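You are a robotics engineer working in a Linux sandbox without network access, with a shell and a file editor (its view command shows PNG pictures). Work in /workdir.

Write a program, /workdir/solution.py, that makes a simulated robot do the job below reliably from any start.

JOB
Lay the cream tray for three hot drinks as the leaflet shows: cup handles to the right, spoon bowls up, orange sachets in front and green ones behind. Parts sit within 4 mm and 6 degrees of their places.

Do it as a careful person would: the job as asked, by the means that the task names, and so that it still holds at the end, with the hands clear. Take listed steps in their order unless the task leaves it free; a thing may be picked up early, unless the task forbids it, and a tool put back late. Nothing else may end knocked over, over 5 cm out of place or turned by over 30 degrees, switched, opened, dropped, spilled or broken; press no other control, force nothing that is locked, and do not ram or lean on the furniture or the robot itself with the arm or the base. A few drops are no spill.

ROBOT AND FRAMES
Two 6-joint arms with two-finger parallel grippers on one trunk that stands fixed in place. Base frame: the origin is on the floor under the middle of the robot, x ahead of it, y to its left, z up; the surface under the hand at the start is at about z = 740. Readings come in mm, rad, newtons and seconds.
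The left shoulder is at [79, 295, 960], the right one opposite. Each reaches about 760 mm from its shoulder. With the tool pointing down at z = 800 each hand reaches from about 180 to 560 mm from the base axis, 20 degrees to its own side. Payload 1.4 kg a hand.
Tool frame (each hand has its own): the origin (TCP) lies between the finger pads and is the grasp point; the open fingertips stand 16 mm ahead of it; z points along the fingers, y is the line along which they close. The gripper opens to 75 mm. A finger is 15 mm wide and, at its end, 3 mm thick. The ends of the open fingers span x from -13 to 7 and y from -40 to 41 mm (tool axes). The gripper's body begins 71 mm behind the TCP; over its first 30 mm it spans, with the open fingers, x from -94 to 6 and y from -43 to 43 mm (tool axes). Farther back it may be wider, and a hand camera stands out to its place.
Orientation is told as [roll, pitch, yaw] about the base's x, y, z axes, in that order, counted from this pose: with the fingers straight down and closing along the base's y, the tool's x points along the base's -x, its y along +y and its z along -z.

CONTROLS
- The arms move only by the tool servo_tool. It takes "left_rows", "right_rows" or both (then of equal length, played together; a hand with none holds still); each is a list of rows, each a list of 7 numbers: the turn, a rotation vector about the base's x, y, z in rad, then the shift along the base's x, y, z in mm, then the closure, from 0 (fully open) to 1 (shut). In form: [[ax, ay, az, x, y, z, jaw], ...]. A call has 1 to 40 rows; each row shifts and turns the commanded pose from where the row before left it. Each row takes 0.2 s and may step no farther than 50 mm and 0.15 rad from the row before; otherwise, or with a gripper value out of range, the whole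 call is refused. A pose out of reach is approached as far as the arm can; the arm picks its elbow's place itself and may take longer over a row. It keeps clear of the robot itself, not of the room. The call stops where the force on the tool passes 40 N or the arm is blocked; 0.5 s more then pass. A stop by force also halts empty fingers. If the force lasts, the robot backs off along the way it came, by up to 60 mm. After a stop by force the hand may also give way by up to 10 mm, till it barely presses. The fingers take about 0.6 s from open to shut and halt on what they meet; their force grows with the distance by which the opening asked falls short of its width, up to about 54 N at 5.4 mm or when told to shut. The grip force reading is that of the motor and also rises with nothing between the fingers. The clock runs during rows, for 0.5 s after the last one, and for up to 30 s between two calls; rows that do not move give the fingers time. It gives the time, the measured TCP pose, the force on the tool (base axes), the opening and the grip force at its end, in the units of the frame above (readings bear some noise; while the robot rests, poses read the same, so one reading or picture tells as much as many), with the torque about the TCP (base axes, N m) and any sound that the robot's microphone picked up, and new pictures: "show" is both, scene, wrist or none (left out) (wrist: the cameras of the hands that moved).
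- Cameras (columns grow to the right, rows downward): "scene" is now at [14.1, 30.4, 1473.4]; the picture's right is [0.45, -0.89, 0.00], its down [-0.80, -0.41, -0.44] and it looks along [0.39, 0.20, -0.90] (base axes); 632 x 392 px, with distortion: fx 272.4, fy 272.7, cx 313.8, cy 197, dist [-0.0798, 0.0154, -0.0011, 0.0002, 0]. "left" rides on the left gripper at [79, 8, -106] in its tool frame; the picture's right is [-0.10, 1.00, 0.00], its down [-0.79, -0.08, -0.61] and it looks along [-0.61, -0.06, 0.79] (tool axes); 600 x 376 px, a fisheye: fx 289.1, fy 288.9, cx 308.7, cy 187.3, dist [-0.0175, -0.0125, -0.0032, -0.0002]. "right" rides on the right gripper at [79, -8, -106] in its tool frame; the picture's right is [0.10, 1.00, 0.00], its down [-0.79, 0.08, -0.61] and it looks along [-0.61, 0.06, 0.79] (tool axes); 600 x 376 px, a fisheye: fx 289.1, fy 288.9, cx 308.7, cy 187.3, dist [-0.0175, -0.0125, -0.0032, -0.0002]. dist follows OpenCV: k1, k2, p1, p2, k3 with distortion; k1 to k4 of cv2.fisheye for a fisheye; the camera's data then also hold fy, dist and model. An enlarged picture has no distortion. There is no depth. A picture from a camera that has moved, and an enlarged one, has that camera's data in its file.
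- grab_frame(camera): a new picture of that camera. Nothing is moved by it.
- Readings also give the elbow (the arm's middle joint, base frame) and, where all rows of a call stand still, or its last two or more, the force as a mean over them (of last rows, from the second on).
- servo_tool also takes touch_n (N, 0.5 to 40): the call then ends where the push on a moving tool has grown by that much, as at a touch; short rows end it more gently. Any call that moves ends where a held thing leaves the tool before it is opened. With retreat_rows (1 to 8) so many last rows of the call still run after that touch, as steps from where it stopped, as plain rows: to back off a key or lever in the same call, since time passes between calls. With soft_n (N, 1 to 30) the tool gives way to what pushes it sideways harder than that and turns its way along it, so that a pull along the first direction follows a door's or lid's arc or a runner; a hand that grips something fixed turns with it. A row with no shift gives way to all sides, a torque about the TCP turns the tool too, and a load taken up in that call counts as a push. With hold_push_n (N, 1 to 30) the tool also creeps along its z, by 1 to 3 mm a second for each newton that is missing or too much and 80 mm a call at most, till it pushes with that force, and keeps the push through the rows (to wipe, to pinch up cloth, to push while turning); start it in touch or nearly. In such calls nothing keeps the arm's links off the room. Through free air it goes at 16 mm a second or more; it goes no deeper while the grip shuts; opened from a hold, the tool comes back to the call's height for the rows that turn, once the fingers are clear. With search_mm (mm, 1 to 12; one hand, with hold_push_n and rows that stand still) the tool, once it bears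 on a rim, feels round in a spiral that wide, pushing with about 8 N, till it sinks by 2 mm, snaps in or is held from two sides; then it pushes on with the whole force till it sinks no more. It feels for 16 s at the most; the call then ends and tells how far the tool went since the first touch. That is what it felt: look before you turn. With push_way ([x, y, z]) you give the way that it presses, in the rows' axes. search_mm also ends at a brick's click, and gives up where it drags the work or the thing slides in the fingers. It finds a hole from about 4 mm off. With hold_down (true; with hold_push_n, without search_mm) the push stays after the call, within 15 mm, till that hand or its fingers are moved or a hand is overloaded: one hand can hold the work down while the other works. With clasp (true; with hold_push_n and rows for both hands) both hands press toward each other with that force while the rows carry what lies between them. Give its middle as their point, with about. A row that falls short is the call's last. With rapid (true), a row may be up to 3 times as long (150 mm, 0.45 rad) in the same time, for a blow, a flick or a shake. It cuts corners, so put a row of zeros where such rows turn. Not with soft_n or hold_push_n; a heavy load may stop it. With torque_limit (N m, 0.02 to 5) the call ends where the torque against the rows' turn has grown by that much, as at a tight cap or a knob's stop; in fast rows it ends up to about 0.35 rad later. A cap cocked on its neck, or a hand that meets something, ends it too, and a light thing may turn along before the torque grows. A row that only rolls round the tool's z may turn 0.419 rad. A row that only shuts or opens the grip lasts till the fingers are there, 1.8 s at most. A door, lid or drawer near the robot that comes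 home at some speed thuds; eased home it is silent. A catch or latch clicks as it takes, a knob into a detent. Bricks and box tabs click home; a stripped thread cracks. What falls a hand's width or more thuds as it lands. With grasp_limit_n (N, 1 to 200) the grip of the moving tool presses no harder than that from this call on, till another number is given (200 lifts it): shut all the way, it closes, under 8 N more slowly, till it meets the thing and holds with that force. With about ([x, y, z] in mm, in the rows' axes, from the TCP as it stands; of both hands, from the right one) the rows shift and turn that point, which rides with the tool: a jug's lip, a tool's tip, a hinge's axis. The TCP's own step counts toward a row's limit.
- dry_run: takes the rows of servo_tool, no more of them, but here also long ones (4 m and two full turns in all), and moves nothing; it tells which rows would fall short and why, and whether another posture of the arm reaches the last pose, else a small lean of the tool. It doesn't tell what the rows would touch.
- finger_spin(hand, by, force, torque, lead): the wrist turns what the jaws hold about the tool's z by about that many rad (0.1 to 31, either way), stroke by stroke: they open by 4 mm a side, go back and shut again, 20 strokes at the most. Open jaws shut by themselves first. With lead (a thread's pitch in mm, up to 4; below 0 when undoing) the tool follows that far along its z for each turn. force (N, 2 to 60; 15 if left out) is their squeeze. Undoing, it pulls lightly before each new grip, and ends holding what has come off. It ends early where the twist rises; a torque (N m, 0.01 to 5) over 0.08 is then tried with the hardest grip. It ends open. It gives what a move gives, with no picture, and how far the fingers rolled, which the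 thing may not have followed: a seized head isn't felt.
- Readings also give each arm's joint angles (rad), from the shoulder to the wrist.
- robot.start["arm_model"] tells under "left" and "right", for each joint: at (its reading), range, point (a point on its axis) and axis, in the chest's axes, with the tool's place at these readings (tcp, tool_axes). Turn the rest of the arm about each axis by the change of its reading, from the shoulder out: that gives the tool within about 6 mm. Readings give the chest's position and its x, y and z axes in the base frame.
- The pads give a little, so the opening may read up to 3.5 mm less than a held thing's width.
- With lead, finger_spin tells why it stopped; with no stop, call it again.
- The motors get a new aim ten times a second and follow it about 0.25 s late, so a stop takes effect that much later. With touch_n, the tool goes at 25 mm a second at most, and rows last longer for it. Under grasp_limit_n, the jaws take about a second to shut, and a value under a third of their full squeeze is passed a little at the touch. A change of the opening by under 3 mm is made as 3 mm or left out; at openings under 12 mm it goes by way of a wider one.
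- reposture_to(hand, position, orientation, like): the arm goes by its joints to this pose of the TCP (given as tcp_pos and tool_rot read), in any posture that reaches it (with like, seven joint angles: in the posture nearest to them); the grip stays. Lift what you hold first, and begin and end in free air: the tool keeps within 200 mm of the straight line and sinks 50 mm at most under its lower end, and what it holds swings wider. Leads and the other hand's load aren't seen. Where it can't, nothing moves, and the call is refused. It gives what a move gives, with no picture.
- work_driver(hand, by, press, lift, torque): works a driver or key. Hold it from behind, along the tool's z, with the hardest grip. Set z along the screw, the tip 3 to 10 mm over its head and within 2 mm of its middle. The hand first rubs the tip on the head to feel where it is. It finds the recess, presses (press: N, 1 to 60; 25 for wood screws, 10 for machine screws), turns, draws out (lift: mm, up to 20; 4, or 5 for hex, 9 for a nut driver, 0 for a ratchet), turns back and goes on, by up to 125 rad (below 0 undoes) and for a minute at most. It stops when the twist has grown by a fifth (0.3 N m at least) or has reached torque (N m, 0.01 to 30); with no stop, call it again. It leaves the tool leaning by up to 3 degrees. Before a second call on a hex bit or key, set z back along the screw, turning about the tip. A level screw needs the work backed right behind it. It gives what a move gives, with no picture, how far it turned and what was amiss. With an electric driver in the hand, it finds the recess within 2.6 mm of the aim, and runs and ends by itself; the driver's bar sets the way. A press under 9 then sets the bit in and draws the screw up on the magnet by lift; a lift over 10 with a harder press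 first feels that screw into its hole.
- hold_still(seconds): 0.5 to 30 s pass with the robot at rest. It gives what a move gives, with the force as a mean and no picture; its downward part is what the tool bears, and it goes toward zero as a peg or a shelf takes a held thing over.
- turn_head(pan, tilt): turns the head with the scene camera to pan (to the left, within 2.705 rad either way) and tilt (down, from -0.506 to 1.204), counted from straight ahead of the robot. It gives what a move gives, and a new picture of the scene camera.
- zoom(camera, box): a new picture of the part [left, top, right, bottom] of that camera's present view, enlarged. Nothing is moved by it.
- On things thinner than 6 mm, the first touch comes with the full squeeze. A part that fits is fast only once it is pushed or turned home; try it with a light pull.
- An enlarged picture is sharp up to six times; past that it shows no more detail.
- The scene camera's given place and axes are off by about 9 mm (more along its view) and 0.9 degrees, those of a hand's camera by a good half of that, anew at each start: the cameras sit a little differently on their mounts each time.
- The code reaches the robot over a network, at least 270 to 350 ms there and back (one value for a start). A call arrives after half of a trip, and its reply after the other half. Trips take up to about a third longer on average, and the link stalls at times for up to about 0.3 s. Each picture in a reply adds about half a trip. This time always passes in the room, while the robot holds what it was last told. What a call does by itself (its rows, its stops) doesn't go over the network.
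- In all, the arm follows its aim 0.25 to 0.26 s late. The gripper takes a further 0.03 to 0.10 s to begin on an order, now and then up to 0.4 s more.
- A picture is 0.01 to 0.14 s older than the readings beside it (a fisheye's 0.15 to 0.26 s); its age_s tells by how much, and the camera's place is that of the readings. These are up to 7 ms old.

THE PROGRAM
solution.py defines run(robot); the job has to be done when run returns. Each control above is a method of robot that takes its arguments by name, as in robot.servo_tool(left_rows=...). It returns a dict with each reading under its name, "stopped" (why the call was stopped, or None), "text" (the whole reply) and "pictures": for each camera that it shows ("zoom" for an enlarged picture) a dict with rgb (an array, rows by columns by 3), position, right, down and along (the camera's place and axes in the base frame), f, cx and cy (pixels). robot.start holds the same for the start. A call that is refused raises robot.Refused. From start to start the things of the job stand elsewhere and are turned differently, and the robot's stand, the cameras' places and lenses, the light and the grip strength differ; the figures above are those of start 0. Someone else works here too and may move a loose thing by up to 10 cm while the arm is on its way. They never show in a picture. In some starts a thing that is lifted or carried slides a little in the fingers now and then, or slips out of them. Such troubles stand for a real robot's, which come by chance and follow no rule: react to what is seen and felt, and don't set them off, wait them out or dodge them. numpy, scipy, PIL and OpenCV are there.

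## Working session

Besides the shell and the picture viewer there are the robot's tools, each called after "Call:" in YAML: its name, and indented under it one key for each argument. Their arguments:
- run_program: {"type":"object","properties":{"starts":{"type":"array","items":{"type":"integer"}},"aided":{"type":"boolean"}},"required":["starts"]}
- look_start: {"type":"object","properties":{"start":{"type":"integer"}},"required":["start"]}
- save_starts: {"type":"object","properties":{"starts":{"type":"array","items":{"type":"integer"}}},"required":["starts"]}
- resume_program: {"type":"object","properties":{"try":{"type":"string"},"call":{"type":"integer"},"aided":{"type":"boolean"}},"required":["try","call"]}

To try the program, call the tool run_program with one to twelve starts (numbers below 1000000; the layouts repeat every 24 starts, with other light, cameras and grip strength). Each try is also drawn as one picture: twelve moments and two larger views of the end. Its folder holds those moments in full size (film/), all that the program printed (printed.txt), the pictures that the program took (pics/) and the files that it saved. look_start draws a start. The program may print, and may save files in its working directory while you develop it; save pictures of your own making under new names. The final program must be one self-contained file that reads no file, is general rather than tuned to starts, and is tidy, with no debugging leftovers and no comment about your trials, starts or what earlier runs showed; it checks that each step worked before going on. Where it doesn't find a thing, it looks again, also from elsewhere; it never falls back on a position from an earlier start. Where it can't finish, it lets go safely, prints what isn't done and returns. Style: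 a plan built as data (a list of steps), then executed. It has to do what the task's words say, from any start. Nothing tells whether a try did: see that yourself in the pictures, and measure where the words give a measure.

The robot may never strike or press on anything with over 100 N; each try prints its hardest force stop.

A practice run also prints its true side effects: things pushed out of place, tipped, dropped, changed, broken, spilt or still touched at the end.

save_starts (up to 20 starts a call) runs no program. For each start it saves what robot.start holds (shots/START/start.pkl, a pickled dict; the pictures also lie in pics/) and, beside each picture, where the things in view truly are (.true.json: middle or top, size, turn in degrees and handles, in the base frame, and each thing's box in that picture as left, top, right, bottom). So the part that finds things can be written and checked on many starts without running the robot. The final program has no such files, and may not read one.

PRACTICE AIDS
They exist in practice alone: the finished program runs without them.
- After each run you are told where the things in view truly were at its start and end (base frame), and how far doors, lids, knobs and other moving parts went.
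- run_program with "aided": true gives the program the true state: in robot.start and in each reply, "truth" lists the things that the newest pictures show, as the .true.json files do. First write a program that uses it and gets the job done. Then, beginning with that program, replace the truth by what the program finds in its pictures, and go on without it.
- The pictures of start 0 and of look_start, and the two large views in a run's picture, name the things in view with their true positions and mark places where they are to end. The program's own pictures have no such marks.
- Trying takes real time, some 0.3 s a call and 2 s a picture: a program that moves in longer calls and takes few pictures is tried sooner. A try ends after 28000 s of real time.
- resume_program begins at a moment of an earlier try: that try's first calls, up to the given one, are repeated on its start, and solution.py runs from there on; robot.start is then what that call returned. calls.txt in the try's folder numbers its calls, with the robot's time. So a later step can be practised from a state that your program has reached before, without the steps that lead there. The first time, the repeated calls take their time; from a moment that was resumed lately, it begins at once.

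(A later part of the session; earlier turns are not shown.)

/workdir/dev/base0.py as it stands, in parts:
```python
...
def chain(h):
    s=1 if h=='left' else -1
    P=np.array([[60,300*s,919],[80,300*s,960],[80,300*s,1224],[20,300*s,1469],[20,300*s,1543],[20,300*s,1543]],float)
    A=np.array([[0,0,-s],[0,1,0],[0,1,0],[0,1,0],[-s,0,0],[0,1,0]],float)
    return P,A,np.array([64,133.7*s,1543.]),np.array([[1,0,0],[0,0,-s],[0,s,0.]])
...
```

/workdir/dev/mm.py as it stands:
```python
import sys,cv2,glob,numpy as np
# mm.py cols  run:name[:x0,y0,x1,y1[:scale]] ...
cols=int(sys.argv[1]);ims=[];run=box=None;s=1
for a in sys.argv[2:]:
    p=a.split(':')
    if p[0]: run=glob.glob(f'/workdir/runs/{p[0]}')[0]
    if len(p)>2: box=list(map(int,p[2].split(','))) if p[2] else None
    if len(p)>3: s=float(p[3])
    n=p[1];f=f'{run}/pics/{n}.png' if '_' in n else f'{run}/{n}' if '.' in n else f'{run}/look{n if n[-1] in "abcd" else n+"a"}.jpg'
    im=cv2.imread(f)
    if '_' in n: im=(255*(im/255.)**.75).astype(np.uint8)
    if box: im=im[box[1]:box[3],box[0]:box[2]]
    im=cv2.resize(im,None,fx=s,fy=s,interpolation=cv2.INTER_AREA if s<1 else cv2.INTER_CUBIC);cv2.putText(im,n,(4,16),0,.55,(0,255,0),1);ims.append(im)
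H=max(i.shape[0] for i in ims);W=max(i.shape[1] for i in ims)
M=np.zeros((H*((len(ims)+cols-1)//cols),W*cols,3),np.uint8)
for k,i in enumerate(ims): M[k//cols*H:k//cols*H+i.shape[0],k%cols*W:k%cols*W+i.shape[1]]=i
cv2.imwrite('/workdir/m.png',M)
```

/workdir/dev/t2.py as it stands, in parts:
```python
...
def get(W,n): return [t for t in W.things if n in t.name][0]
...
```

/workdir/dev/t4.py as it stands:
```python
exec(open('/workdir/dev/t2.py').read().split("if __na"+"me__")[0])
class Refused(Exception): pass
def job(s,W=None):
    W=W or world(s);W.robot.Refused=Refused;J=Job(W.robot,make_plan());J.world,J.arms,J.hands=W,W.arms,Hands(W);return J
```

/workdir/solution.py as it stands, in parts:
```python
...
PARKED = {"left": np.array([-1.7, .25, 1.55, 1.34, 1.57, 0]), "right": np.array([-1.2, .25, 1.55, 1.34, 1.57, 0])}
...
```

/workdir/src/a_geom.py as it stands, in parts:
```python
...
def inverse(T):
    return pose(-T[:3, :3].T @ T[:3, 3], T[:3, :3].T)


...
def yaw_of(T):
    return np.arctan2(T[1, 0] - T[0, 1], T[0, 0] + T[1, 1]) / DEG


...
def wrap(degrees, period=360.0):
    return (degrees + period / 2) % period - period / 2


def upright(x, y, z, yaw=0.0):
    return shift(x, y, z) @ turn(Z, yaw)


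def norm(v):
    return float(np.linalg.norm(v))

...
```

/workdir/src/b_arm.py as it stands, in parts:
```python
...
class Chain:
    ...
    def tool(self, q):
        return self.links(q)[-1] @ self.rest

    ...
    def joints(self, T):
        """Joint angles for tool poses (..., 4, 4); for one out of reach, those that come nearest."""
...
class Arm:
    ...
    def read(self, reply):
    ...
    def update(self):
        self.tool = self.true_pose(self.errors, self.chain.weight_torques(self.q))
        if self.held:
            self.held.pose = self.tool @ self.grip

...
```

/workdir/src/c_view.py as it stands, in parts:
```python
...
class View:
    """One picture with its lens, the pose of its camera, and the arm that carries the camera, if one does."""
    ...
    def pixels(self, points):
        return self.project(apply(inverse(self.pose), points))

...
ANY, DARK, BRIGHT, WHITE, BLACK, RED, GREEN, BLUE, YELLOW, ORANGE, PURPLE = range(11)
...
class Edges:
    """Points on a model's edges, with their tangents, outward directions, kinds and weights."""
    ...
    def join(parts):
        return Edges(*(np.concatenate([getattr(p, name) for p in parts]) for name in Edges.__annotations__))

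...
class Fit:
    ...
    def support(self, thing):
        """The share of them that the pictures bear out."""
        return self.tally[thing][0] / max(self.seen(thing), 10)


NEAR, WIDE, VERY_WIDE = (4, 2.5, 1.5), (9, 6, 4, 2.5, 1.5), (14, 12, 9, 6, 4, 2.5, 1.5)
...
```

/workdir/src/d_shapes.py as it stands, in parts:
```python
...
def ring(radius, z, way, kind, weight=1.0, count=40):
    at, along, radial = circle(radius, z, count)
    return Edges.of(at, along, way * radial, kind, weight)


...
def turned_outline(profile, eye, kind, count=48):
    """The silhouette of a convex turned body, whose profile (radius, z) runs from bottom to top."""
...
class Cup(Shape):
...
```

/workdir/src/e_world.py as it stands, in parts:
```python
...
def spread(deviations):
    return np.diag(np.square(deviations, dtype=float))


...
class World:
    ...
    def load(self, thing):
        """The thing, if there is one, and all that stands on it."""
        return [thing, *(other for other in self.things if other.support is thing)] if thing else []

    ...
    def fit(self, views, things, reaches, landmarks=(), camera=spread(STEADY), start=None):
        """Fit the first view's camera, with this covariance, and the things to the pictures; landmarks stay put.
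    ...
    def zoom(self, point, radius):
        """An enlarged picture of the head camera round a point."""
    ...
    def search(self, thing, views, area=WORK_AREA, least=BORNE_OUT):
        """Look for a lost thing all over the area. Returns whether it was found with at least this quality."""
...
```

```bash
cd /workdir; awk '/===== red cup/{f=1} f' runs/024_start42/log.txt | sed -e 's/  */ /g' | grep -v "approach\|width\|put cost\|at rim\|released\|measure .*\(sachet\|spoon\|jar\|lid\)" | cut -c1-165 | head -70
```

```text
===== red cup 1 call 1262 clock 2271.3 cpu 132
route red cup 0.0 left True False
L195 c1265 cam[-0.7 0.2 0.2 -0.0 -0.0 0.0] rcup 0.93/102 [0.1 -0.1 -0.1 0.0 -0.0 -0.2] tray 0.78/49
L196 c1267 cam[-0.4 -0.2 0.1 -0.0 0.0 -0.0] rcup 0.92/101 [0.1 0.2 -0.0 -0.0 -0.0 -0.2] tray 0.89/45
L197 c1273 cam[0.1 0.2 0.0 -0.0 -0.0 0.0] rcup 0.99/91 [-0.0 -0.1 -0.1 0.0 -0.0 0.0] tray 0.64/39
 at [ 0.3 -0.4 1.3 -0.2 -0.2 -0.3] [-1.7 1.6 0.6]
L198 c1279 cam[0.1 0.4 -0.4 0.0 0.0 0.0] rcup 0.80/84 [-0.2 0.5 1.6 -1.2 0.6 -0.4] tray 0.89/37
L199 c1282 cam[0.5 -0.0 0.5 -0.0 0.0 0.1] rsau 0.86/98 [0.1 0.3 -0.0 -0.0 0.0 0.0] rcup 0.70/203 [0.7 0.9 0.1 -1.7 1.3 -0.9] tray 0.90/221
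 lower 40 [ 1.7 0.4 -0.4 -0.8 1.1 -1.2] [-0.5 0.1 -1.2]
L200! c1288 cam[-0.2 0.0 0.1 0.0 0.0 0.0] rcup 0.63/204 [0.0 -0.0 -0.2 -0.7 0.1 -0.2] tray 0.91/203
 lower 9.7 [-0.7 -0.1 -0.8 0.1 0.9 -0.1] [-1.3 0.6 -0.5]
L201 c1294 cam[-0.0 0.2 -0.1 0.0 0.0 0.0] rcup 0.80/70 [0.0 -0.1 -0.4 0.0 -0.2 0.1] tray 0.89/93
 lower 0 [0.9 0.0 0.1 0.2 0.7 0.1] [-0.2 0.7 5.3]
L202 c1302 cam[0.3 -0.1 -0.1 0.0 -0.0 0.0] rcup 0.66/219 [0.8 0.6 0.2 -0.3 1.5 -1.0] tray 0.90/222
placed red cup 0.8/1.1 mine -61.8 128.2 35.3 -92.6 0.0 TRUE -62.0 116.0 35.0 -1.0 1.0
doubts gcup 0.61/132 yjar 0.36/10 wjar 0.44/13
===== green cup 1 call 1305 clock 2355.8 cpu 138
route green cup 1.4 right True False
L203 c1308 cam[0.5 0.1 -0.1 -0.1 -0.0 -0.0] gcup 0.81/118 [-0.1 0.1 0.0 -0.0 0.0 -0.1] tray 0.86/87
L204 c1310 cam[0.1 0.1 -0.1 -0.0 -0.0 -0.0] gcup 0.82/120 [-0.1 0.1 0.0 -0.0 0.0 0.1] tray 0.85/85
L205 c1316 cam[-0.2 0.0 0.1 0.0 -0.0 -0.0] gcup 0.86/111 [0.1 0.0 -0.1 -0.0 0.0 -0.0] tray 0.84/86
 at [ 0.6 0.4 0.7 0.1 0.5 -0.8] [-0.7 -0.7 0.2]
L206 c1322 cam[-0.1 0.2 0.2 0.1 -0.0 -0.0] gcup 0.69/93 [-0.3 -0.7 2.3 1.5 1.3 1.0] tray 0.84/83
L207! c1325 cam[0.1 -0.6 -0.1 -0.1 0.0 -0.0] gsau 0.86/84 [-0.3 0.0 -0.1 -0.0 -0.0 -0.0] gcup 0.60/124 [-0.2 0.0 0.2 0.4 0.0 0.1] tray 0.79/244
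 lower 40 [-1.2 6.5 0.5 1.2 -0.2 -0.6] [-1.1 -2.7 -0.4]
L208! c1331 cam[-0.5 0.3 -0.2 -0.0 0.0 0.0] gcup 0.63/126 [-0.1 0.1 -0.1 0.3 0.1 0.4] tray 0.82/218
 lower 9.7 [ 1.1 -0.6 -0.3 -0.4 -0.5 0.5] [ 1.2 0.1 -0.1]
L209 c1338 cam[0.5 -0.4 0.3 -0.0 -0.0 -0.1] gcup 0.81/83 [0.0 0.1 -0.2 0.3 0.1 0.2] tray 0.75/106
 lower 0 [-1.4 -0.5 -0.0 -0.6 -1.0 0.8] [-0.6 -0.5 1.4]
L210 c1346 cam[0.7 -0.5 -0.3 -0.1 0.0 -0.1] gcup 0.66/151 [-1.6 -0.0 0.1 0.3 -1.2 0.3] tray 0.80/258
placed green cup 0.3/0.5 mine -62.4 0.2 34.3 -89.5 0.0 TRUE -63.0 -12.0 35.0 0.0 0.0
doubts yjar 0.36/10 wjar 0.48/13 gcup 0.55/128
===== red cup 2 call 1349 clock 2435.3 cpu 145
route red cup 0.0 left True False
L211! c1351 cam[-0.5 -0.1 0.1 0.0 0.0 -0.0] rcup 0.56/124 [-0.1 -0.0 0.1 0.0 0.0 -0.6] rsau 0.98/46 [0.2 -0.1 -0.0 0.0 0.0 -0.7] tray 0.87/86
L212! c1353 cam[0.4 0.1 0.1 -0.0 -0.0 0.0] rcup 0.58/123 [-0.0 0.0 0.1 0.0 0.0 -0.1] rsau 0.98/44 [-0.1 -0.0 0.0 0.0 0.0 -0.1] tray 0.83/82
L213! c1359 cam[-0.2 -0.3 0.0 -0.0 0.0 0.0] rcup 0.60/118 [-0.0 -0.0 0.0 0.0 0.0 0.1] rsau 0.95/42 [0.2 -0.0 -0.0 0.0 0.0 0.1] tray 0.79/76
 at [-0.4 0.1 0.7 -0.1 0.1 -0.9] [ 0.2 -0.1 1.3]
L214! c1369 cam[0.5 0.2 0.0 0.0 -0.0 0.0] rcup 0.56/121 [-0.0 -0.5 2.0 1.3 0.9 0.3] tray 0.84/80
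L215! c1372 cam[0.2 -0.7 -0.0 0.0 -0.0 -0.0] rsau 0.91/94 [0.0 0.1 -0.1 -0.0 0.0 -0.0] rcup 0.61/245 [0.2 -0.8 1.4 1.4 1.0 0.0] tray 0.88/216
 lower 40 [0.7 1.8 3.3 0.2 0.3 0.4] [ 1.6 -0.5 -0.9]
L216! c1378 cam[-0.3 0.1 -0.1 0.0 0.0 -0.0] rcup 0.58/244 [0.1 0.1 0.1 0.4 0.1 0.5] tray 0.86/195
 lower 9.7 [-0.1 -0.1 1.1 0.2 0.2 -0.0] [ 0.2 -0.7 -0.4]
L217! c1383 cam[0.1 -0.0 0.2 -0.0 -0.0 0.0] rcup 0.63/108 [0.1 0.2 0.1 0.1 0.0 0.2] tray 0.82/71
 lower 0 [-0.1 -0.3 -0.2 0.3 0.2 0.2] [ 1.0 -0.3 2.4]
L218! c1391 cam[0.6 0.4 -0.1 0.0 -0.0 0.0] rcup 0.60/253 [1.1 -0.2 0.3 0.5 1.1 -0.6] tray 0.87/216
placed red cup 1.6/0.8 mine -60.3 127.5 34.6 -92.0 0.0 TRUE -59.0 115.0 35.0 7.0 0.0
doubts yjar 0.32/10 wjar 0.48/13 gcup 0.57/127
===== blue cup 1 call 1394 clock 2514.5 cpu 155
route blue cup 0.0 right True False
L219 c1396 cam[-0.3 0.0 0.2 0.0 0.0 0.0] bcup 0.87/116 [0.2 0.2 -0.2 -0.0 0.0 -0.4] tray 0.88/16
L220 c1398 cam[-0.0 -0.3 0.0 -0.0 0.0 0.0] bcup 0.88/115 [0.1 0.4 -0.1 -0.0 -0.0 0.0] tray 0.31/16
L221 c1404 cam[-0.1 -0.1 -0.0 -0.0 0.0 -0.0] bcup 0.91/105 [0.1 0.1 -0.0 -0.0 -0.0 0.2] tray 0.50/5
 at [ 0.4 -0.1 -0.5 -0.3 0.4 0.6] [-0.4 -0.5 1.3]
L222 c1410 cam[0.0 0.0 -0.0 -0.0 0.0 -0.0] bcup 0.69/97 [0.2 0.6 2.0 -1.2 0.5 0.2] tray 0.72/25
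L223! c1413 cam[1.2 0.6 0.1 -0.0 -0.1 -0.1] bsau 0.82/101 [-0.2 0.1 -0.1 0.0 -0.0 0.0] bcup 0.64/219 [0.7 1.1 1.2 -1.2 0.8 0.3] tray 0.84/261
 lower 40 [-6.0 0.1 -2.7 -0.2 0.8 -0.6] [-0.2 -0.8 0.2]
L224! c1419 cam[-0.2 -0.4 -0.0 -0.0 0.0 -0.0] bcup 0.57/219 [-0.4 0.1 -0.2 -0.4 0.3 0.5] tray 0.81/224
 lower 9.7 [ 1.1 0.4 0.3 -0.5 0.1 0.8] [-1.6 -1.4 -0.3]
L225! c1424 cam[-0.0 -0.1 0.1 -0.0 0.0 -0.0] bcup 0.81/96 [-1.0 0.1 -1.7 -1.3 -0.1 2.2] tray 0.82/112
 lower 0 [-0.2 -1.1 -1.2 -0.9 1.3 3.0] [ 0.9 -0.1 2.8]
L226 c1432 cam[0.5 0.1 0.0 -0.0 0.0 -0.0] bcup 0.65/218 [-0.1 0.0 0.1 -0.1 -0.0 0.1] tray 0.84/218
 lower 9.7 [ 0.7 0.5 0.1 0.2 -0.7 -0.1] [-1.9 -1.2 -0.6]
L227 c1437 cam[0.1 0.1 0.2 0.0 -0.0 0.0] bcup 0.80/85 [0.0 -0.0 0.0 0.0 -0.1 0.1] tray 0.79/107
 lower 0 [ 0.6 0.0 -0.7 0.4 -0.6 -0.0] [-1.0 -1.3 3.4]
L228! c1445 cam[0.1 0.5 -0.2 0.0 0.0 0.0] bcup 0.60/247 [-0.0 0.7 0.4 0.2 -0.1 -0.1] tray 0.84/246
placed blue cup 0.8/0.1 mine -62.1 -127.1 34.1 -90.6 0.0 TRUE -62.0 -139.0 35.0 0.0 0.0
doubts yjar 0.40/11 wjar 0.48/14 gcup 0.59/128 bcup 0.54/128
measure holder 0.69/137 [-0.1 0.2 0.0 0.0 0.1 0.6] mine 71.2 148.3 41.0 -2.5 0.1 TRUE 71.0 148.0 40.0 -3.0 0.0
measure blue saucer 1.00/61 [-0.1 0.2 0.0 0.1 0.2 0.0] mine -61.8 -127.6 13.2 -15.0 0.3 TRUE -62.0 -128.0 14.0 185.0 0.0
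```

```bash
cd /workdir; python3 dev/mm.py 3 024_start42:211a:200,0,700,380 :213a :218a :202b:230,280,730,660 :218b :228b
```

```text
(no output)
```

View /workdir/m.png

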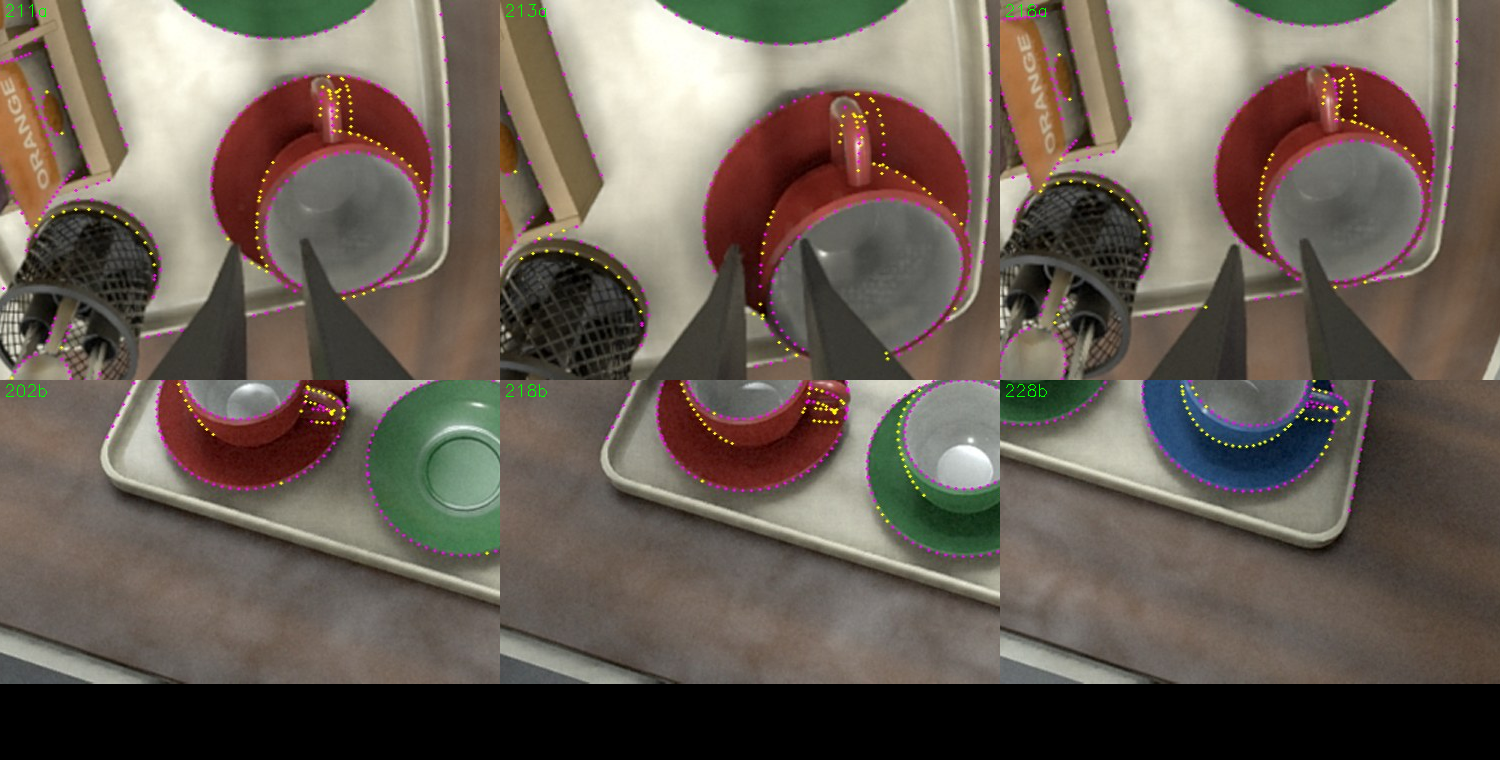

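```bash
cd /workdir/dev; ls ../runs/024_start42/pics | tail -8; cat > t14.py <<'E'
exec(open('/workdir/dev/t4.py').read())
import re
def hand_view(W,path):
    p=pic(path);a=W.arms['right' in path];C=View(p).pose;T=C@inverse(a.drawn_mount);a.q=a.chain.joints(T);a.reading=T;a.width=20;a.update()
    return View(p,a.tool@a.mount,a)
def parkall(W):
    for a in W.arms: a.q=PARKED[a.name];a.reading=a.chain.tool(a.q);a.update()
def cases():
  for run in ('023_start47','024_start42','024_start50','024_start56','024_start65'):
    L=open(f'/workdir/runs/{run}/log.txt').read().splitlines();last={}
    for i,l in enumerate(L):
        if re.match(r'placed \w+ cup',l): last[l.split()[1]+' cup']=int(re.search(r' c(\d+)',L[i-1]).group(1)),wrap(float(l.split()[-2]))
    for name,(c,yaw) in last.items():
        yield run,name,c,yaw
def variant(handle,body):
    def b(self,eye,colour): return Edges.join([turned_outline(self.PROFILE, eye, colour if body is None else body), ring(32.56, self.HEIGHT, -1, colour, 1, 48)])
    Cup.body=b;Cup.marks=lambda self,eye,colour:MARKS(self,eye,colour if handle is None else handle)
MARKS=Cup.marks
if __name__=='__main__':
 for handle,body in ((None,None),(ANY,None),(ANY,ANY)):
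  variant(handle,body);R={'hand':[],'head':[]}
  for run,name,c,yaw in cases():
    W=load(run+'/end.pkl');t=get(W,name);P=f'/workdir/runs/{run}/pics/';T0=t.pose
    hp=[f for k in (c-1,c) for f in glob.glob(P+f'{k:03d}_*.png') if 'zoom' not in f][-1]
    zs=[View(pic(f),W.scene.pose) for f in sorted(glob.glob(P+'*zoom.png'),key=lambda f:int(f.split('/')[-1].split('_')[0]))[-24:]]
    zs=[z for z in zs if z.focal[0]>1300];z=min(zs,key=lambda z:norm(z.pixels(t.middle)-[z.width/2,z.height/2]))
    for kind in R:
      parkall(W);v=hand_view(W,hp) if kind=='hand' else z
      if kind=='hand': t.covariance=spread((1,1,1,1,1,1));W.fit([v],[t],WIDE,landmarks=[W.tray,t.support],camera=spread((3,3,3,.5,.5,.5)))
      o=[]
      for d in (-6,-3,0,3,6):
        t.pose=upright(*T0[:3,3],yaw_of(W.tray.pose)-90+yaw+d);t.covariance=spread((1.5,1.5,1,1,1,5));f=W.fit([v],[t],WIDE[1:]);o.append((wrap(yaw_of(t.pose)-yaw_of(W.tray.pose)+90-yaw),f.support(t)))
      R[kind].append(o)
  for kind in R:
    r=np.array(R[kind]);best=r[np.arange(len(r)),r[...,1].argmax(1),0]
    print(handle,body,kind,'rms by start',np.sqrt((r[...,0]**2).mean(0)),'support',r[:,2,1].mean().round(2),r[:,2,1].min().round(2),'best',best.round(1))
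E
python3 t14.py
```

```text
975_zoom.json
975_zoom.png
976_left.json
976_left.png
981_zoom.json
981_zoom.png
982_left.json
982_left.pngTraceback (most recent call last):
  File "/workdir/dev/t14.py", line 24, in <module>
    hp=[f for k in (c-1,c) for f in glob.glob(P+f'{k:03d}_*.png') if 'zoom' not in f][-1]
       ~~~~~~~~~~~~~~~~~~~~~~~~~~~~~~~~~~~~~~~~~~~~~~~~~~~~~~~~~~~~~~~~~~~~~~~~~~~~~~^^^^
IndexError: list index out of range
```

```bash
cd /workdir; ls; wc -l src/*.py; cat src/a_geom.py src/b_arm.py
```

```text
__pycache__
dev
m.png
m0.png
m1.png
m2.png
m3.png
mont.py
old
pics
runs
shots
solution.py
src
start0
summ.py
    92 src/a_geom.py
   291 src/b_arm.py
   254 src/c_view.py
   473 src/d_shapes.py
   455 src/e_world.py
   302 src/f_plan.py
   232 src/g_skills.py
   243 src/h_run.py
  2342 total
from collections import Counter, defaultdict
from dataclasses import dataclass, replace
from heapq import heappop, heappush
from itertools import product

import cv2
import numpy as np
from scipy.linalg import block_diag
from scipy.ndimage import maximum_filter
from scipy.spatial.distance import cdist
from scipy.spatial.transform import Rotation

# ------------------------------------------------------------------ geometry
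# Poses are 4 x 4 matrices, lengths are in mm.

X, Y, Z = np.eye(3)
DEG = np.pi / 180


def unit(v):
    v = np.asarray(v, float)
    return v / np.maximum(np.linalg.norm(v, axis=-1, keepdims=True), 1e-9)


def pose(position=(0, 0, 0), rotation=None):
    T = np.zeros(np.shape(position)[:-1] + (4, 4)) + np.eye(4)
    T[..., :3, 3] = position
    if rotation is not None:
        T[..., :3, :3] = rotation
    return T


def rotvec_matrix(v):
    return cv2.Rodrigues(np.asarray(v, float))[0]


def rotvec(R):
    return Rotation.from_matrix(R[:3, :3]).as_rotvec()


def shift(x=0.0, y=0.0, z=0.0):
    return pose((x, y, z))


def turn(axis, degrees):
    return pose(rotation=rotvec_matrix(axis * degrees * DEG))


def inverse(T):
    return pose(-T[:3, :3].T @ T[:3, 3], T[:3, :3].T)


def apply(T, points):
    points = np.asarray(points, float)
    return points @ np.swapaxes(T[..., :3, :3], -1, -2) + (T[..., None, :3, 3] if points.ndim > 1 else T[..., :3, 3])


def nudged(T, delta):
    """T shifted by delta[:3] (mm) and turned about its own origin by delta[3:] (degrees), in outer axes."""
    return pose(T[:3, 3] + delta[:3], rotvec_matrix(np.asarray(delta[3:]) * DEG) @ T[:3, :3])


def difference(A, B):
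    """The delta for which nudged(B, delta) is A."""
    return np.r_[A[:3, 3] - B[:3, 3], rotvec(A[:3, :3] @ B[:3, :3].T) / DEG]


def yaw_of(T):
    return np.arctan2(T[1, 0] - T[0, 1], T[0, 0] + T[1, 1]) / DEG


def tilt_of(T):
    return np.arccos(np.clip(T[2, 2], -1, 1)) / DEG


def wrap(degrees, period=360.0):
    return (degrees + period / 2) % period - period / 2


def upright(x, y, z, yaw=0.0):
    return shift(x, y, z) @ turn(Z, yaw)


def norm(v):
    return float(np.linalg.norm(v))

def note(*words):
    pass

def record(*things):
    pass


# ------------------------------------------------------------------ arm kinematics

DOWN = pose(rotation=np.diag([-1.0, 1.0, -1.0]))
# The joints' ranges for commands, and the narrower ones for plans.
# The elbow is kept bent: near its straight pose, friction reads as a large force.
RANGES = np.array([[-2.5, 2.5], [-1.5, 2.04], [0.48, 3.03], [-1.525, 1.525], [0.2, 2.94], [-2.045, 2.045]])
LIMITS = RANGES + np.outer([0.1, 0.05, 0.08, 0.025, 0.1, 0.035], [1, -1])
UPPER_ARM, FOREARM, FOREARM_BEND, WRIST_LINK = 264.0, np.hypot(60, 245), np.arctan2(60, 245), 74.0
WRIST_IN_TOOL = np.array([-44.0, 0.0, -166.3])

LINK_MASSES = ((1, (80, 0, 1090), 1.2), (2, (50, 0, 1350), 1.0), (3, (0, 0, 1520), 0.45), (4, (20, -10, 1543), 0.4),
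               (5, (25, -80, 1543), 0.7))
ARM_SPHERES = {0: [(70, 0, 930, 55)],
               1: [(80, 0, z, 48) for z in range(970, 1230, 42)],
               2: [(70, 0, 1240, 52), (25, 0, 1280, 45)] + [(20, 0, z, 40) for z in range(1315, 1480, 38)],
               3: [(-5, 0, 1505, 36), (-35, 0, 1543, 38)],
               4: [(20, 0, 1543, 38)]}


def hand_spheres(width, side):
    """Spheres (x, y, z, radius) that fill the gripper and its camera, in the tool frame."""
    balls = []
    for z, back, thickness in ((14, -6, 3), (9, -10, 4), (3, -15, 5.2), (-4, -21, 6.2), (-12, -29, 7.6), (-21, -37, 11),
                               (-31, -46, 15), (-42, -62, 20), (-56, -92, 23.5)):
        r = thickness / 2
        for x in np.linspace(back + r, 6.3 - r, int(np.ceil((6.3 - back) / max(5, thickness))) + (z < -25)):
            balls += [(x, s * (width / 2 + r), z, r) for s in (1, -1)]
    balls += [(x, y, -76, 15) for x in np.linspace(-82, -7, 5) for y in np.linspace(-29, 29, 4)]
    balls += [(-44, 0, z, 31) for z in (-103, -130)] + [(-82, 0, -98, 16)]
    balls += [(x, 0, -119, 11) for x in range(-5, 70, 16)] + [(83, 8 * side, -119, 24)]
    return np.array(balls, float)


def moved_spheres(T, spheres):
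    centres = apply(T, spheres[:, :3])
    return np.concatenate([centres, np.broadcast_to(spheres[:, 3:], centres[..., :1].shape)], -1)


class Chain:
    """Forward and closed-form inverse kinematics of one arm; side is 1 for the left one, -1 for the right."""

    def __init__(self, side):
        self.side = side
        self.points = np.array([[60, 0, 919], [80, 0, 960], [80, 0, 1224], [20, 0, 1469], [20, 0, 1543],
                                [20, 0, 1543]]) + 300.0 * side * Y
        self.axes = np.array([-side * Z, Y, Y, Y, -side * X, Y])
        self.generators = [np.cross(np.eye(3), axis) for axis in self.axes]
        self.rest = pose((64, 133.7 * side, 1543), np.array([X, -side * Z, side * Y]))

    def links(self, q):
        """The motion of each link from its place at zero angles, for angles (..., 6)."""
        T, moves = np.eye(4), []
        for i, (point, K) in enumerate(zip(self.points, self.generators)):
            angle = np.asarray(q)[..., i, None, None]
            R = np.eye(3) + np.sin(angle) * K + (1 - np.cos(angle)) * (K @ K)
            T = T @ pose(point - R @ point, R)
            moves.append(T)
        return moves

    def tool(self, q):
        return self.links(q)[-1] @ self.rest

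    def spheres(self, q):
        """Spheres (x, y, z, radius) that fill the arm up to the wrist."""
        moves = self.links(q)
        return np.concatenate([moved_spheres(moves[link], np.array(balls, float) + [0, 300 * self.side, 0, 0])
                               for link, balls in ARM_SPHERES.items()], -2)

    def weight_torques(self, q):
        moves, torques = self.links(q), np.zeros(np.shape(q))
        for link, centre, mass in LINK_MASSES:
            at = apply(moves[link], np.multiply(centre, [1, self.side, 1]) + 300 * self.side * Y)
            for j in range(1, link + 1):
                lever, axis = (at - apply(moves[j], self.points[j])) / 1000, moves[j][..., :3, :3] @ self.axes[j]
                torques[..., j] += 9.81 * mass * (axis[..., 1] * lever[..., 0] - axis[..., 0] * lever[..., 1])
        return torques

    def joints(self, T):
        """Joint angles for tool poses (..., 4, 4); for one out of reach, those that come nearest."""
        R, s = T[..., :3, :3], self.side
        wrist = T[..., :3, 3] + R @ WRIST_IN_TOOL - [60, 300 * s, 960]
        heading = np.arctan2(wrist[..., 1], wrist[..., 0])
        out = np.stack([np.cos(heading), np.sin(heading), 0 * heading], -1)
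        across = np.cross(Z, out)
        z = R[..., 2]
        z_out = (z * out).sum(-1)
        pitch = np.arctan2(z_out, z[..., 2]) % (2 * np.pi)
        yaw = np.arctan2(np.hypot(z_out, z[..., 2]), -s * (z * across).sum(-1))
        r = (wrist * out).sum(-1) - 20 - WRIST_LINK * np.sin(pitch)
        h = wrist[..., 2] - WRIST_LINK * np.cos(pitch)
        span = np.hypot(r, h)
        cosine = (span ** 2 - UPPER_ARM ** 2 - FOREARM ** 2) / (2 * UPPER_ARM * FOREARM)
        bend = np.arccos(np.clip(cosine, -1, np.cos(RANGES[2, 0] - FOREARM_BEND)))
        shoulder = np.arctan2(r, h) - np.arctan2(FOREARM * np.sin(bend), UPPER_ARM + FOREARM * np.cos(bend))
        elbow = bend + FOREARM_BEND
        x0 = np.cos(pitch)[..., None] * out - np.sin(pitch)[..., None] * Z
        roll = -s * np.arctan2((R[..., 0] * np.cross(z, x0)).sum(-1), (R[..., 0] * x0).sum(-1))
        return np.stack([-s * heading, shoulder, elbow, pitch - shoulder - elbow, yaw, roll], -1)


# The readings come from the motors. What lies between them and the true hand is estimated from the hand camera:
# joint offsets, place of the arm's base, camera mount, sag under weight, backlash, and a rest that fades with motion.
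OFFSET, BASE, MOUNT, SAG, BACKLASH, REST = (slice(6 * i, 6 * i + 6) for i in range(6))
ERROR_MEAN = np.r_[np.zeros(18), 0, 0.02, 0.09, 0.35, 0.3, 0, -.09, -.05, 0, -.05, -.11, -.12, np.zeros(6)]
REST_SPREAD = np.array([0.7, 0.7, 0.6, 0.12, 0.12, 0.14])
ERROR_SPREAD = np.r_[1.0, 1.2, 1.2, 2.5, 2.0, 2.5, 12, 12, 5, 0.6, 0.7, 0.8, 5, 5, 5, 0.2, 0.15, 0.2,
                     1e-3, 0.05, 0.08, 0.25, 0.4, 0.1, np.full(6, 0.04), REST_SPREAD]
FULL_OPENING = 75.0
PARKED = {"left": np.array([-1.7, .25, 1.55, 1.34, 1.57, 0]), "right": np.array([-1.2, .25, 1.55, 1.34, 1.57, 0])}


class Trouble(Exception):
    """Something did not go as planned."""


class Arm:
    """One arm: its readings, the estimate of where its hand truly is, and its motions."""

    def __init__(self, robot, name):
        self.robot, self.name = robot, name
        self.side = 1 if name == "left" else -1
        self.chain = Chain(self.side)
        s = self.side
        self.drawn_mount = pose((79.5, 8 * s, -106), Rotation.from_matrix(
            np.array([[-.098 * s, .995, 0], [-.788, -.078 * s, -.611], [-.608, -.06 * s, .792]]).T).as_matrix())
        self.errors, self.covariance = ERROR_MEAN.copy(), np.diag(ERROR_SPREAD ** 2)
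        self.q, self.play = None, np.zeros(6)
        self.held = self.held_width = self.grip = self.first_grip = None
        self.read(robot.start)
        self.command = self.reading.copy()
        self.closure = float(np.clip(1 - self.width / FULL_OPENING, 0, 1))

    def read(self, reply):
        name = self.name
        rotation = Rotation.from_euler("xyz", reply[name + "_tool_rot"]).as_matrix()
        self.reading = pose(reply[name + "_tcp_pos"], rotation) @ DOWN
        self.width = float(reply[name + "_grip_width"])
        self.force = np.array(reply[name + "_wrist_force"], float)
        q = np.delete(np.array(reply[name + "_joint angles"], float), 2)
        if self.q is not None:
            self.play = np.clip(self.play + (q - self.q) / 0.004, -1, 1)
            keep = np.ones(len(self.errors))
            keep[REST] = np.exp(-norm(q - self.q) / 0.6)
            self.errors *= keep
            self.covariance *= np.outer(keep, keep)
            self.covariance[REST, REST] += np.diag((1 - keep[REST] ** 2) * REST_SPREAD ** 2)
        self.q = q
        self.update()

    def update(self):
        self.tool = self.true_pose(self.errors, self.chain.weight_torques(self.q))
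        if self.held:
            self.held.pose = self.tool @ self.grip

    def base(self, errors):
        foot = shift(60, 300 * self.side, 960)
        return nudged(foot, errors[BASE]) @ inverse(foot)

    def bending(self, errors, torques):
        return DEG * (errors[OFFSET] + errors[SAG] * torques + errors[BACKLASH] * self.play)

    def true_pose(self, errors, torques):
        T = self.base(errors) @ self.chain.tool(self.q + self.bending(errors, torques))
        return nudged(T @ inverse(self.chain.tool(self.q)) @ self.reading, errors[REST])

    def angles(self, T):
        """The angles that the motors read when the tool truly is at these poses."""
        q = self.chain.joints(inverse(self.base(self.errors)) @ T)
        return q - self.bending(self.errors, self.chain.weight_torques(q))

    def tool_at(self, q):
        return self.base(self.errors) @ self.chain.tool(q + self.bending(self.errors, self.chain.weight_torques(q)))

    @property
    def mount(self):
        return nudged(self.drawn_mount, self.errors[MOUNT])

    @property
    def parked(self):
        return norm(self.q - PARKED[self.name]) < 0.2

    def spheres(self, tool=None):
        """Spheres that fill the arm and the hand as they stand."""
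        tool = self.tool if tool is None else tool
        return np.vstack([self.chain.spheres(self.chain.joints(tool)),
                          moved_spheres(tool, hand_spheres(self.width, self.side))])

    def as_read(self, target):
        """The pose that the motors read when the tool truly is at the target."""
        return self.chain.tool(self.angles(nudged(target, -self.errors[REST])))

    def camera_belief(self):
        """The camera's estimated pose, and how it depends on the error parameters."""
        torques = self.chain.weight_torques(self.q)

        def camera(e):
            return self.true_pose(e, torques) @ nudged(self.drawn_mount, e[MOUNT])
        C = camera(self.errors)
        steps = 0.01 * np.eye(len(self.errors))
        return C, np.array([difference(camera(self.errors + d), C) / 0.01 for d in steps]).T

    def learn(self, jacobian, mean, covariance):
        """Take in what a fit found about a quantity that depends on the error parameters as the jacobian tells."""
        before = jacobian @ self.covariance @ jacobian.T
        gain = self.covariance @ jacobian.T @ np.linalg.inv(before)
        self.errors = self.errors + gain @ mean
        self.covariance = self.covariance - gain @ (before - covariance) @ gain.T
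        self.update()

    def check_grip(self):
        """Fingers that have shut farther than the held thing allows have lost it."""
        if self.held and self.closure == 1 and self.width < self.held_width - max(1.7, self.held_width / 6):
            thing, self.held = self.held, None
            thing.lose()
            self.command = self.reading.copy()
            raise Trouble(f"the {thing.name} slipped from the {self.name} hand")

    def play_rows(self, commands, rest=1, **options):
        """Lead the commanded pose through these poses, one row each."""
        commands = list(commands)
        commands += [commands[-1] if commands else self.command] * rest
        for first in range(0, len(commands), 40):
            rows = []
            for T in commands[first:first + 40]:
                d = difference(T, self.command)
                rows.append([float(v) for v in (*d[3:] * DEG, *d[:3], self.closure)])
                self.command = T
            reply = self.robot.servo_tool(**{self.name + "_rows": rows}, **options)
            self.read(reply)
            self.check_grip()
            short = [v for k, v in reply.items() if k.startswith(self.name + " hand") and isinstance(v, str)]
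            if reply["stopped"] or short:
                self.command = self.reading.copy()
                raise Trouble(f"the {self.name} arm stopped: {reply['stopped'] or short[0]}")
        return reply

    def follow(self, poses, pace, rest=1, **options):
        """Lead the commanded pose along these poses at up to pace mm a row, easing in and out."""
        postures = np.clip(self.chain.joints(np.array([self.command, *poses])), *RANGES.T)
        poses = [self.command, *self.chain.tool(postures[1:])]
        gaps = [difference(b, a) for a, b in zip(poses, poses[1:])]
        turns = np.abs(np.diff(postures, axis=0)).max(1)
        lengths = [max(norm(d[:3]), 6 * norm(d[3:]), 200 * a, 1e-6) for d, a in zip(gaps, turns)]
        marks, speeds = np.r_[0, np.cumsum(lengths)], np.zeros(0)
        while speeds.sum() * pace < marks[-1]:
            rising = np.arange(len(speeds) + 1) + 1
            speeds = np.minimum(1, np.minimum(rising, rising[::-1]) / 3)
        commands = []
        for s in np.cumsum(speeds) / speeds.sum() * marks[-1]:
            i = min(np.searchsorted(marks, s) - 1, len(gaps) - 1)
            commands.append(nudged(poses[i], gaps[i] * (s - marks[i]) / lengths[i]))
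        self.play_rows(commands, rest, **options)

    def swing(self, postures, pace=36.0):
        """Go through these angles of the motors, all joints together."""
        postures = [self.chain.joints(self.command), *postures]
        self.follow(self.chain.tool(np.vstack([np.linspace(a, b, 13)[1:] for a, b in zip(postures, postures[1:])])), pace)

    def miss(self, target, point=(0, 0, 0)):
        """What this point of the tool still lacks of its place when the tool is at the target."""
        return difference(target @ shift(*point), self.tool @ shift(*point))

    def step(self, target, pace=10.0):
        """The soft joints trail their command: move and turn it on by what the tool still lacks of the target."""
        self.follow([nudged(self.command, difference(self.as_read(target), self.as_read(self.tool)))], pace)

    def creep(self, target, start, end, stride, point=(0, 0, 0), gain=(0.6, 0.6, 0.6)):
        """Follow target(s) from start to end in short steps, each of which makes up for part of the point's miss.

        The turn is left alone: the wrist's joints stick and slip when they are told to make small moves.
        """
        marks = np.linspace(start, end, max(int(np.ceil(abs(end - start) / stride)), 1) + 1)
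        for a, b in zip(marks, marks[1:]):
            move = difference(target(b), target(a)) + np.r_[gain * self.miss(target(a), point)[:3], 0, 0, 0]
            self.follow([nudged(self.command, move)], max(6.0, stride))

    def settle(self, target, point=(0, 0, 0), within=0.7):
        for _ in range(4):
            if norm(self.miss(target, point)[:3] * [1, 1, 0.5]) > within:
                self.creep(lambda _: target, 0, 0, 1, point)

    def open_to(self, width, rise=0.0):
        self.closure = float(np.clip(1 - width / FULL_OPENING, 0, 1))
        if abs(self.width - width) > 2:
            self.play_rows([self.command, shift(z=rise) @ self.command], 1)

    def squeeze(self, newtons):
        self.closure = 1.0
        self.play_rows([], 5, grasp_limit_n=newtons)
```

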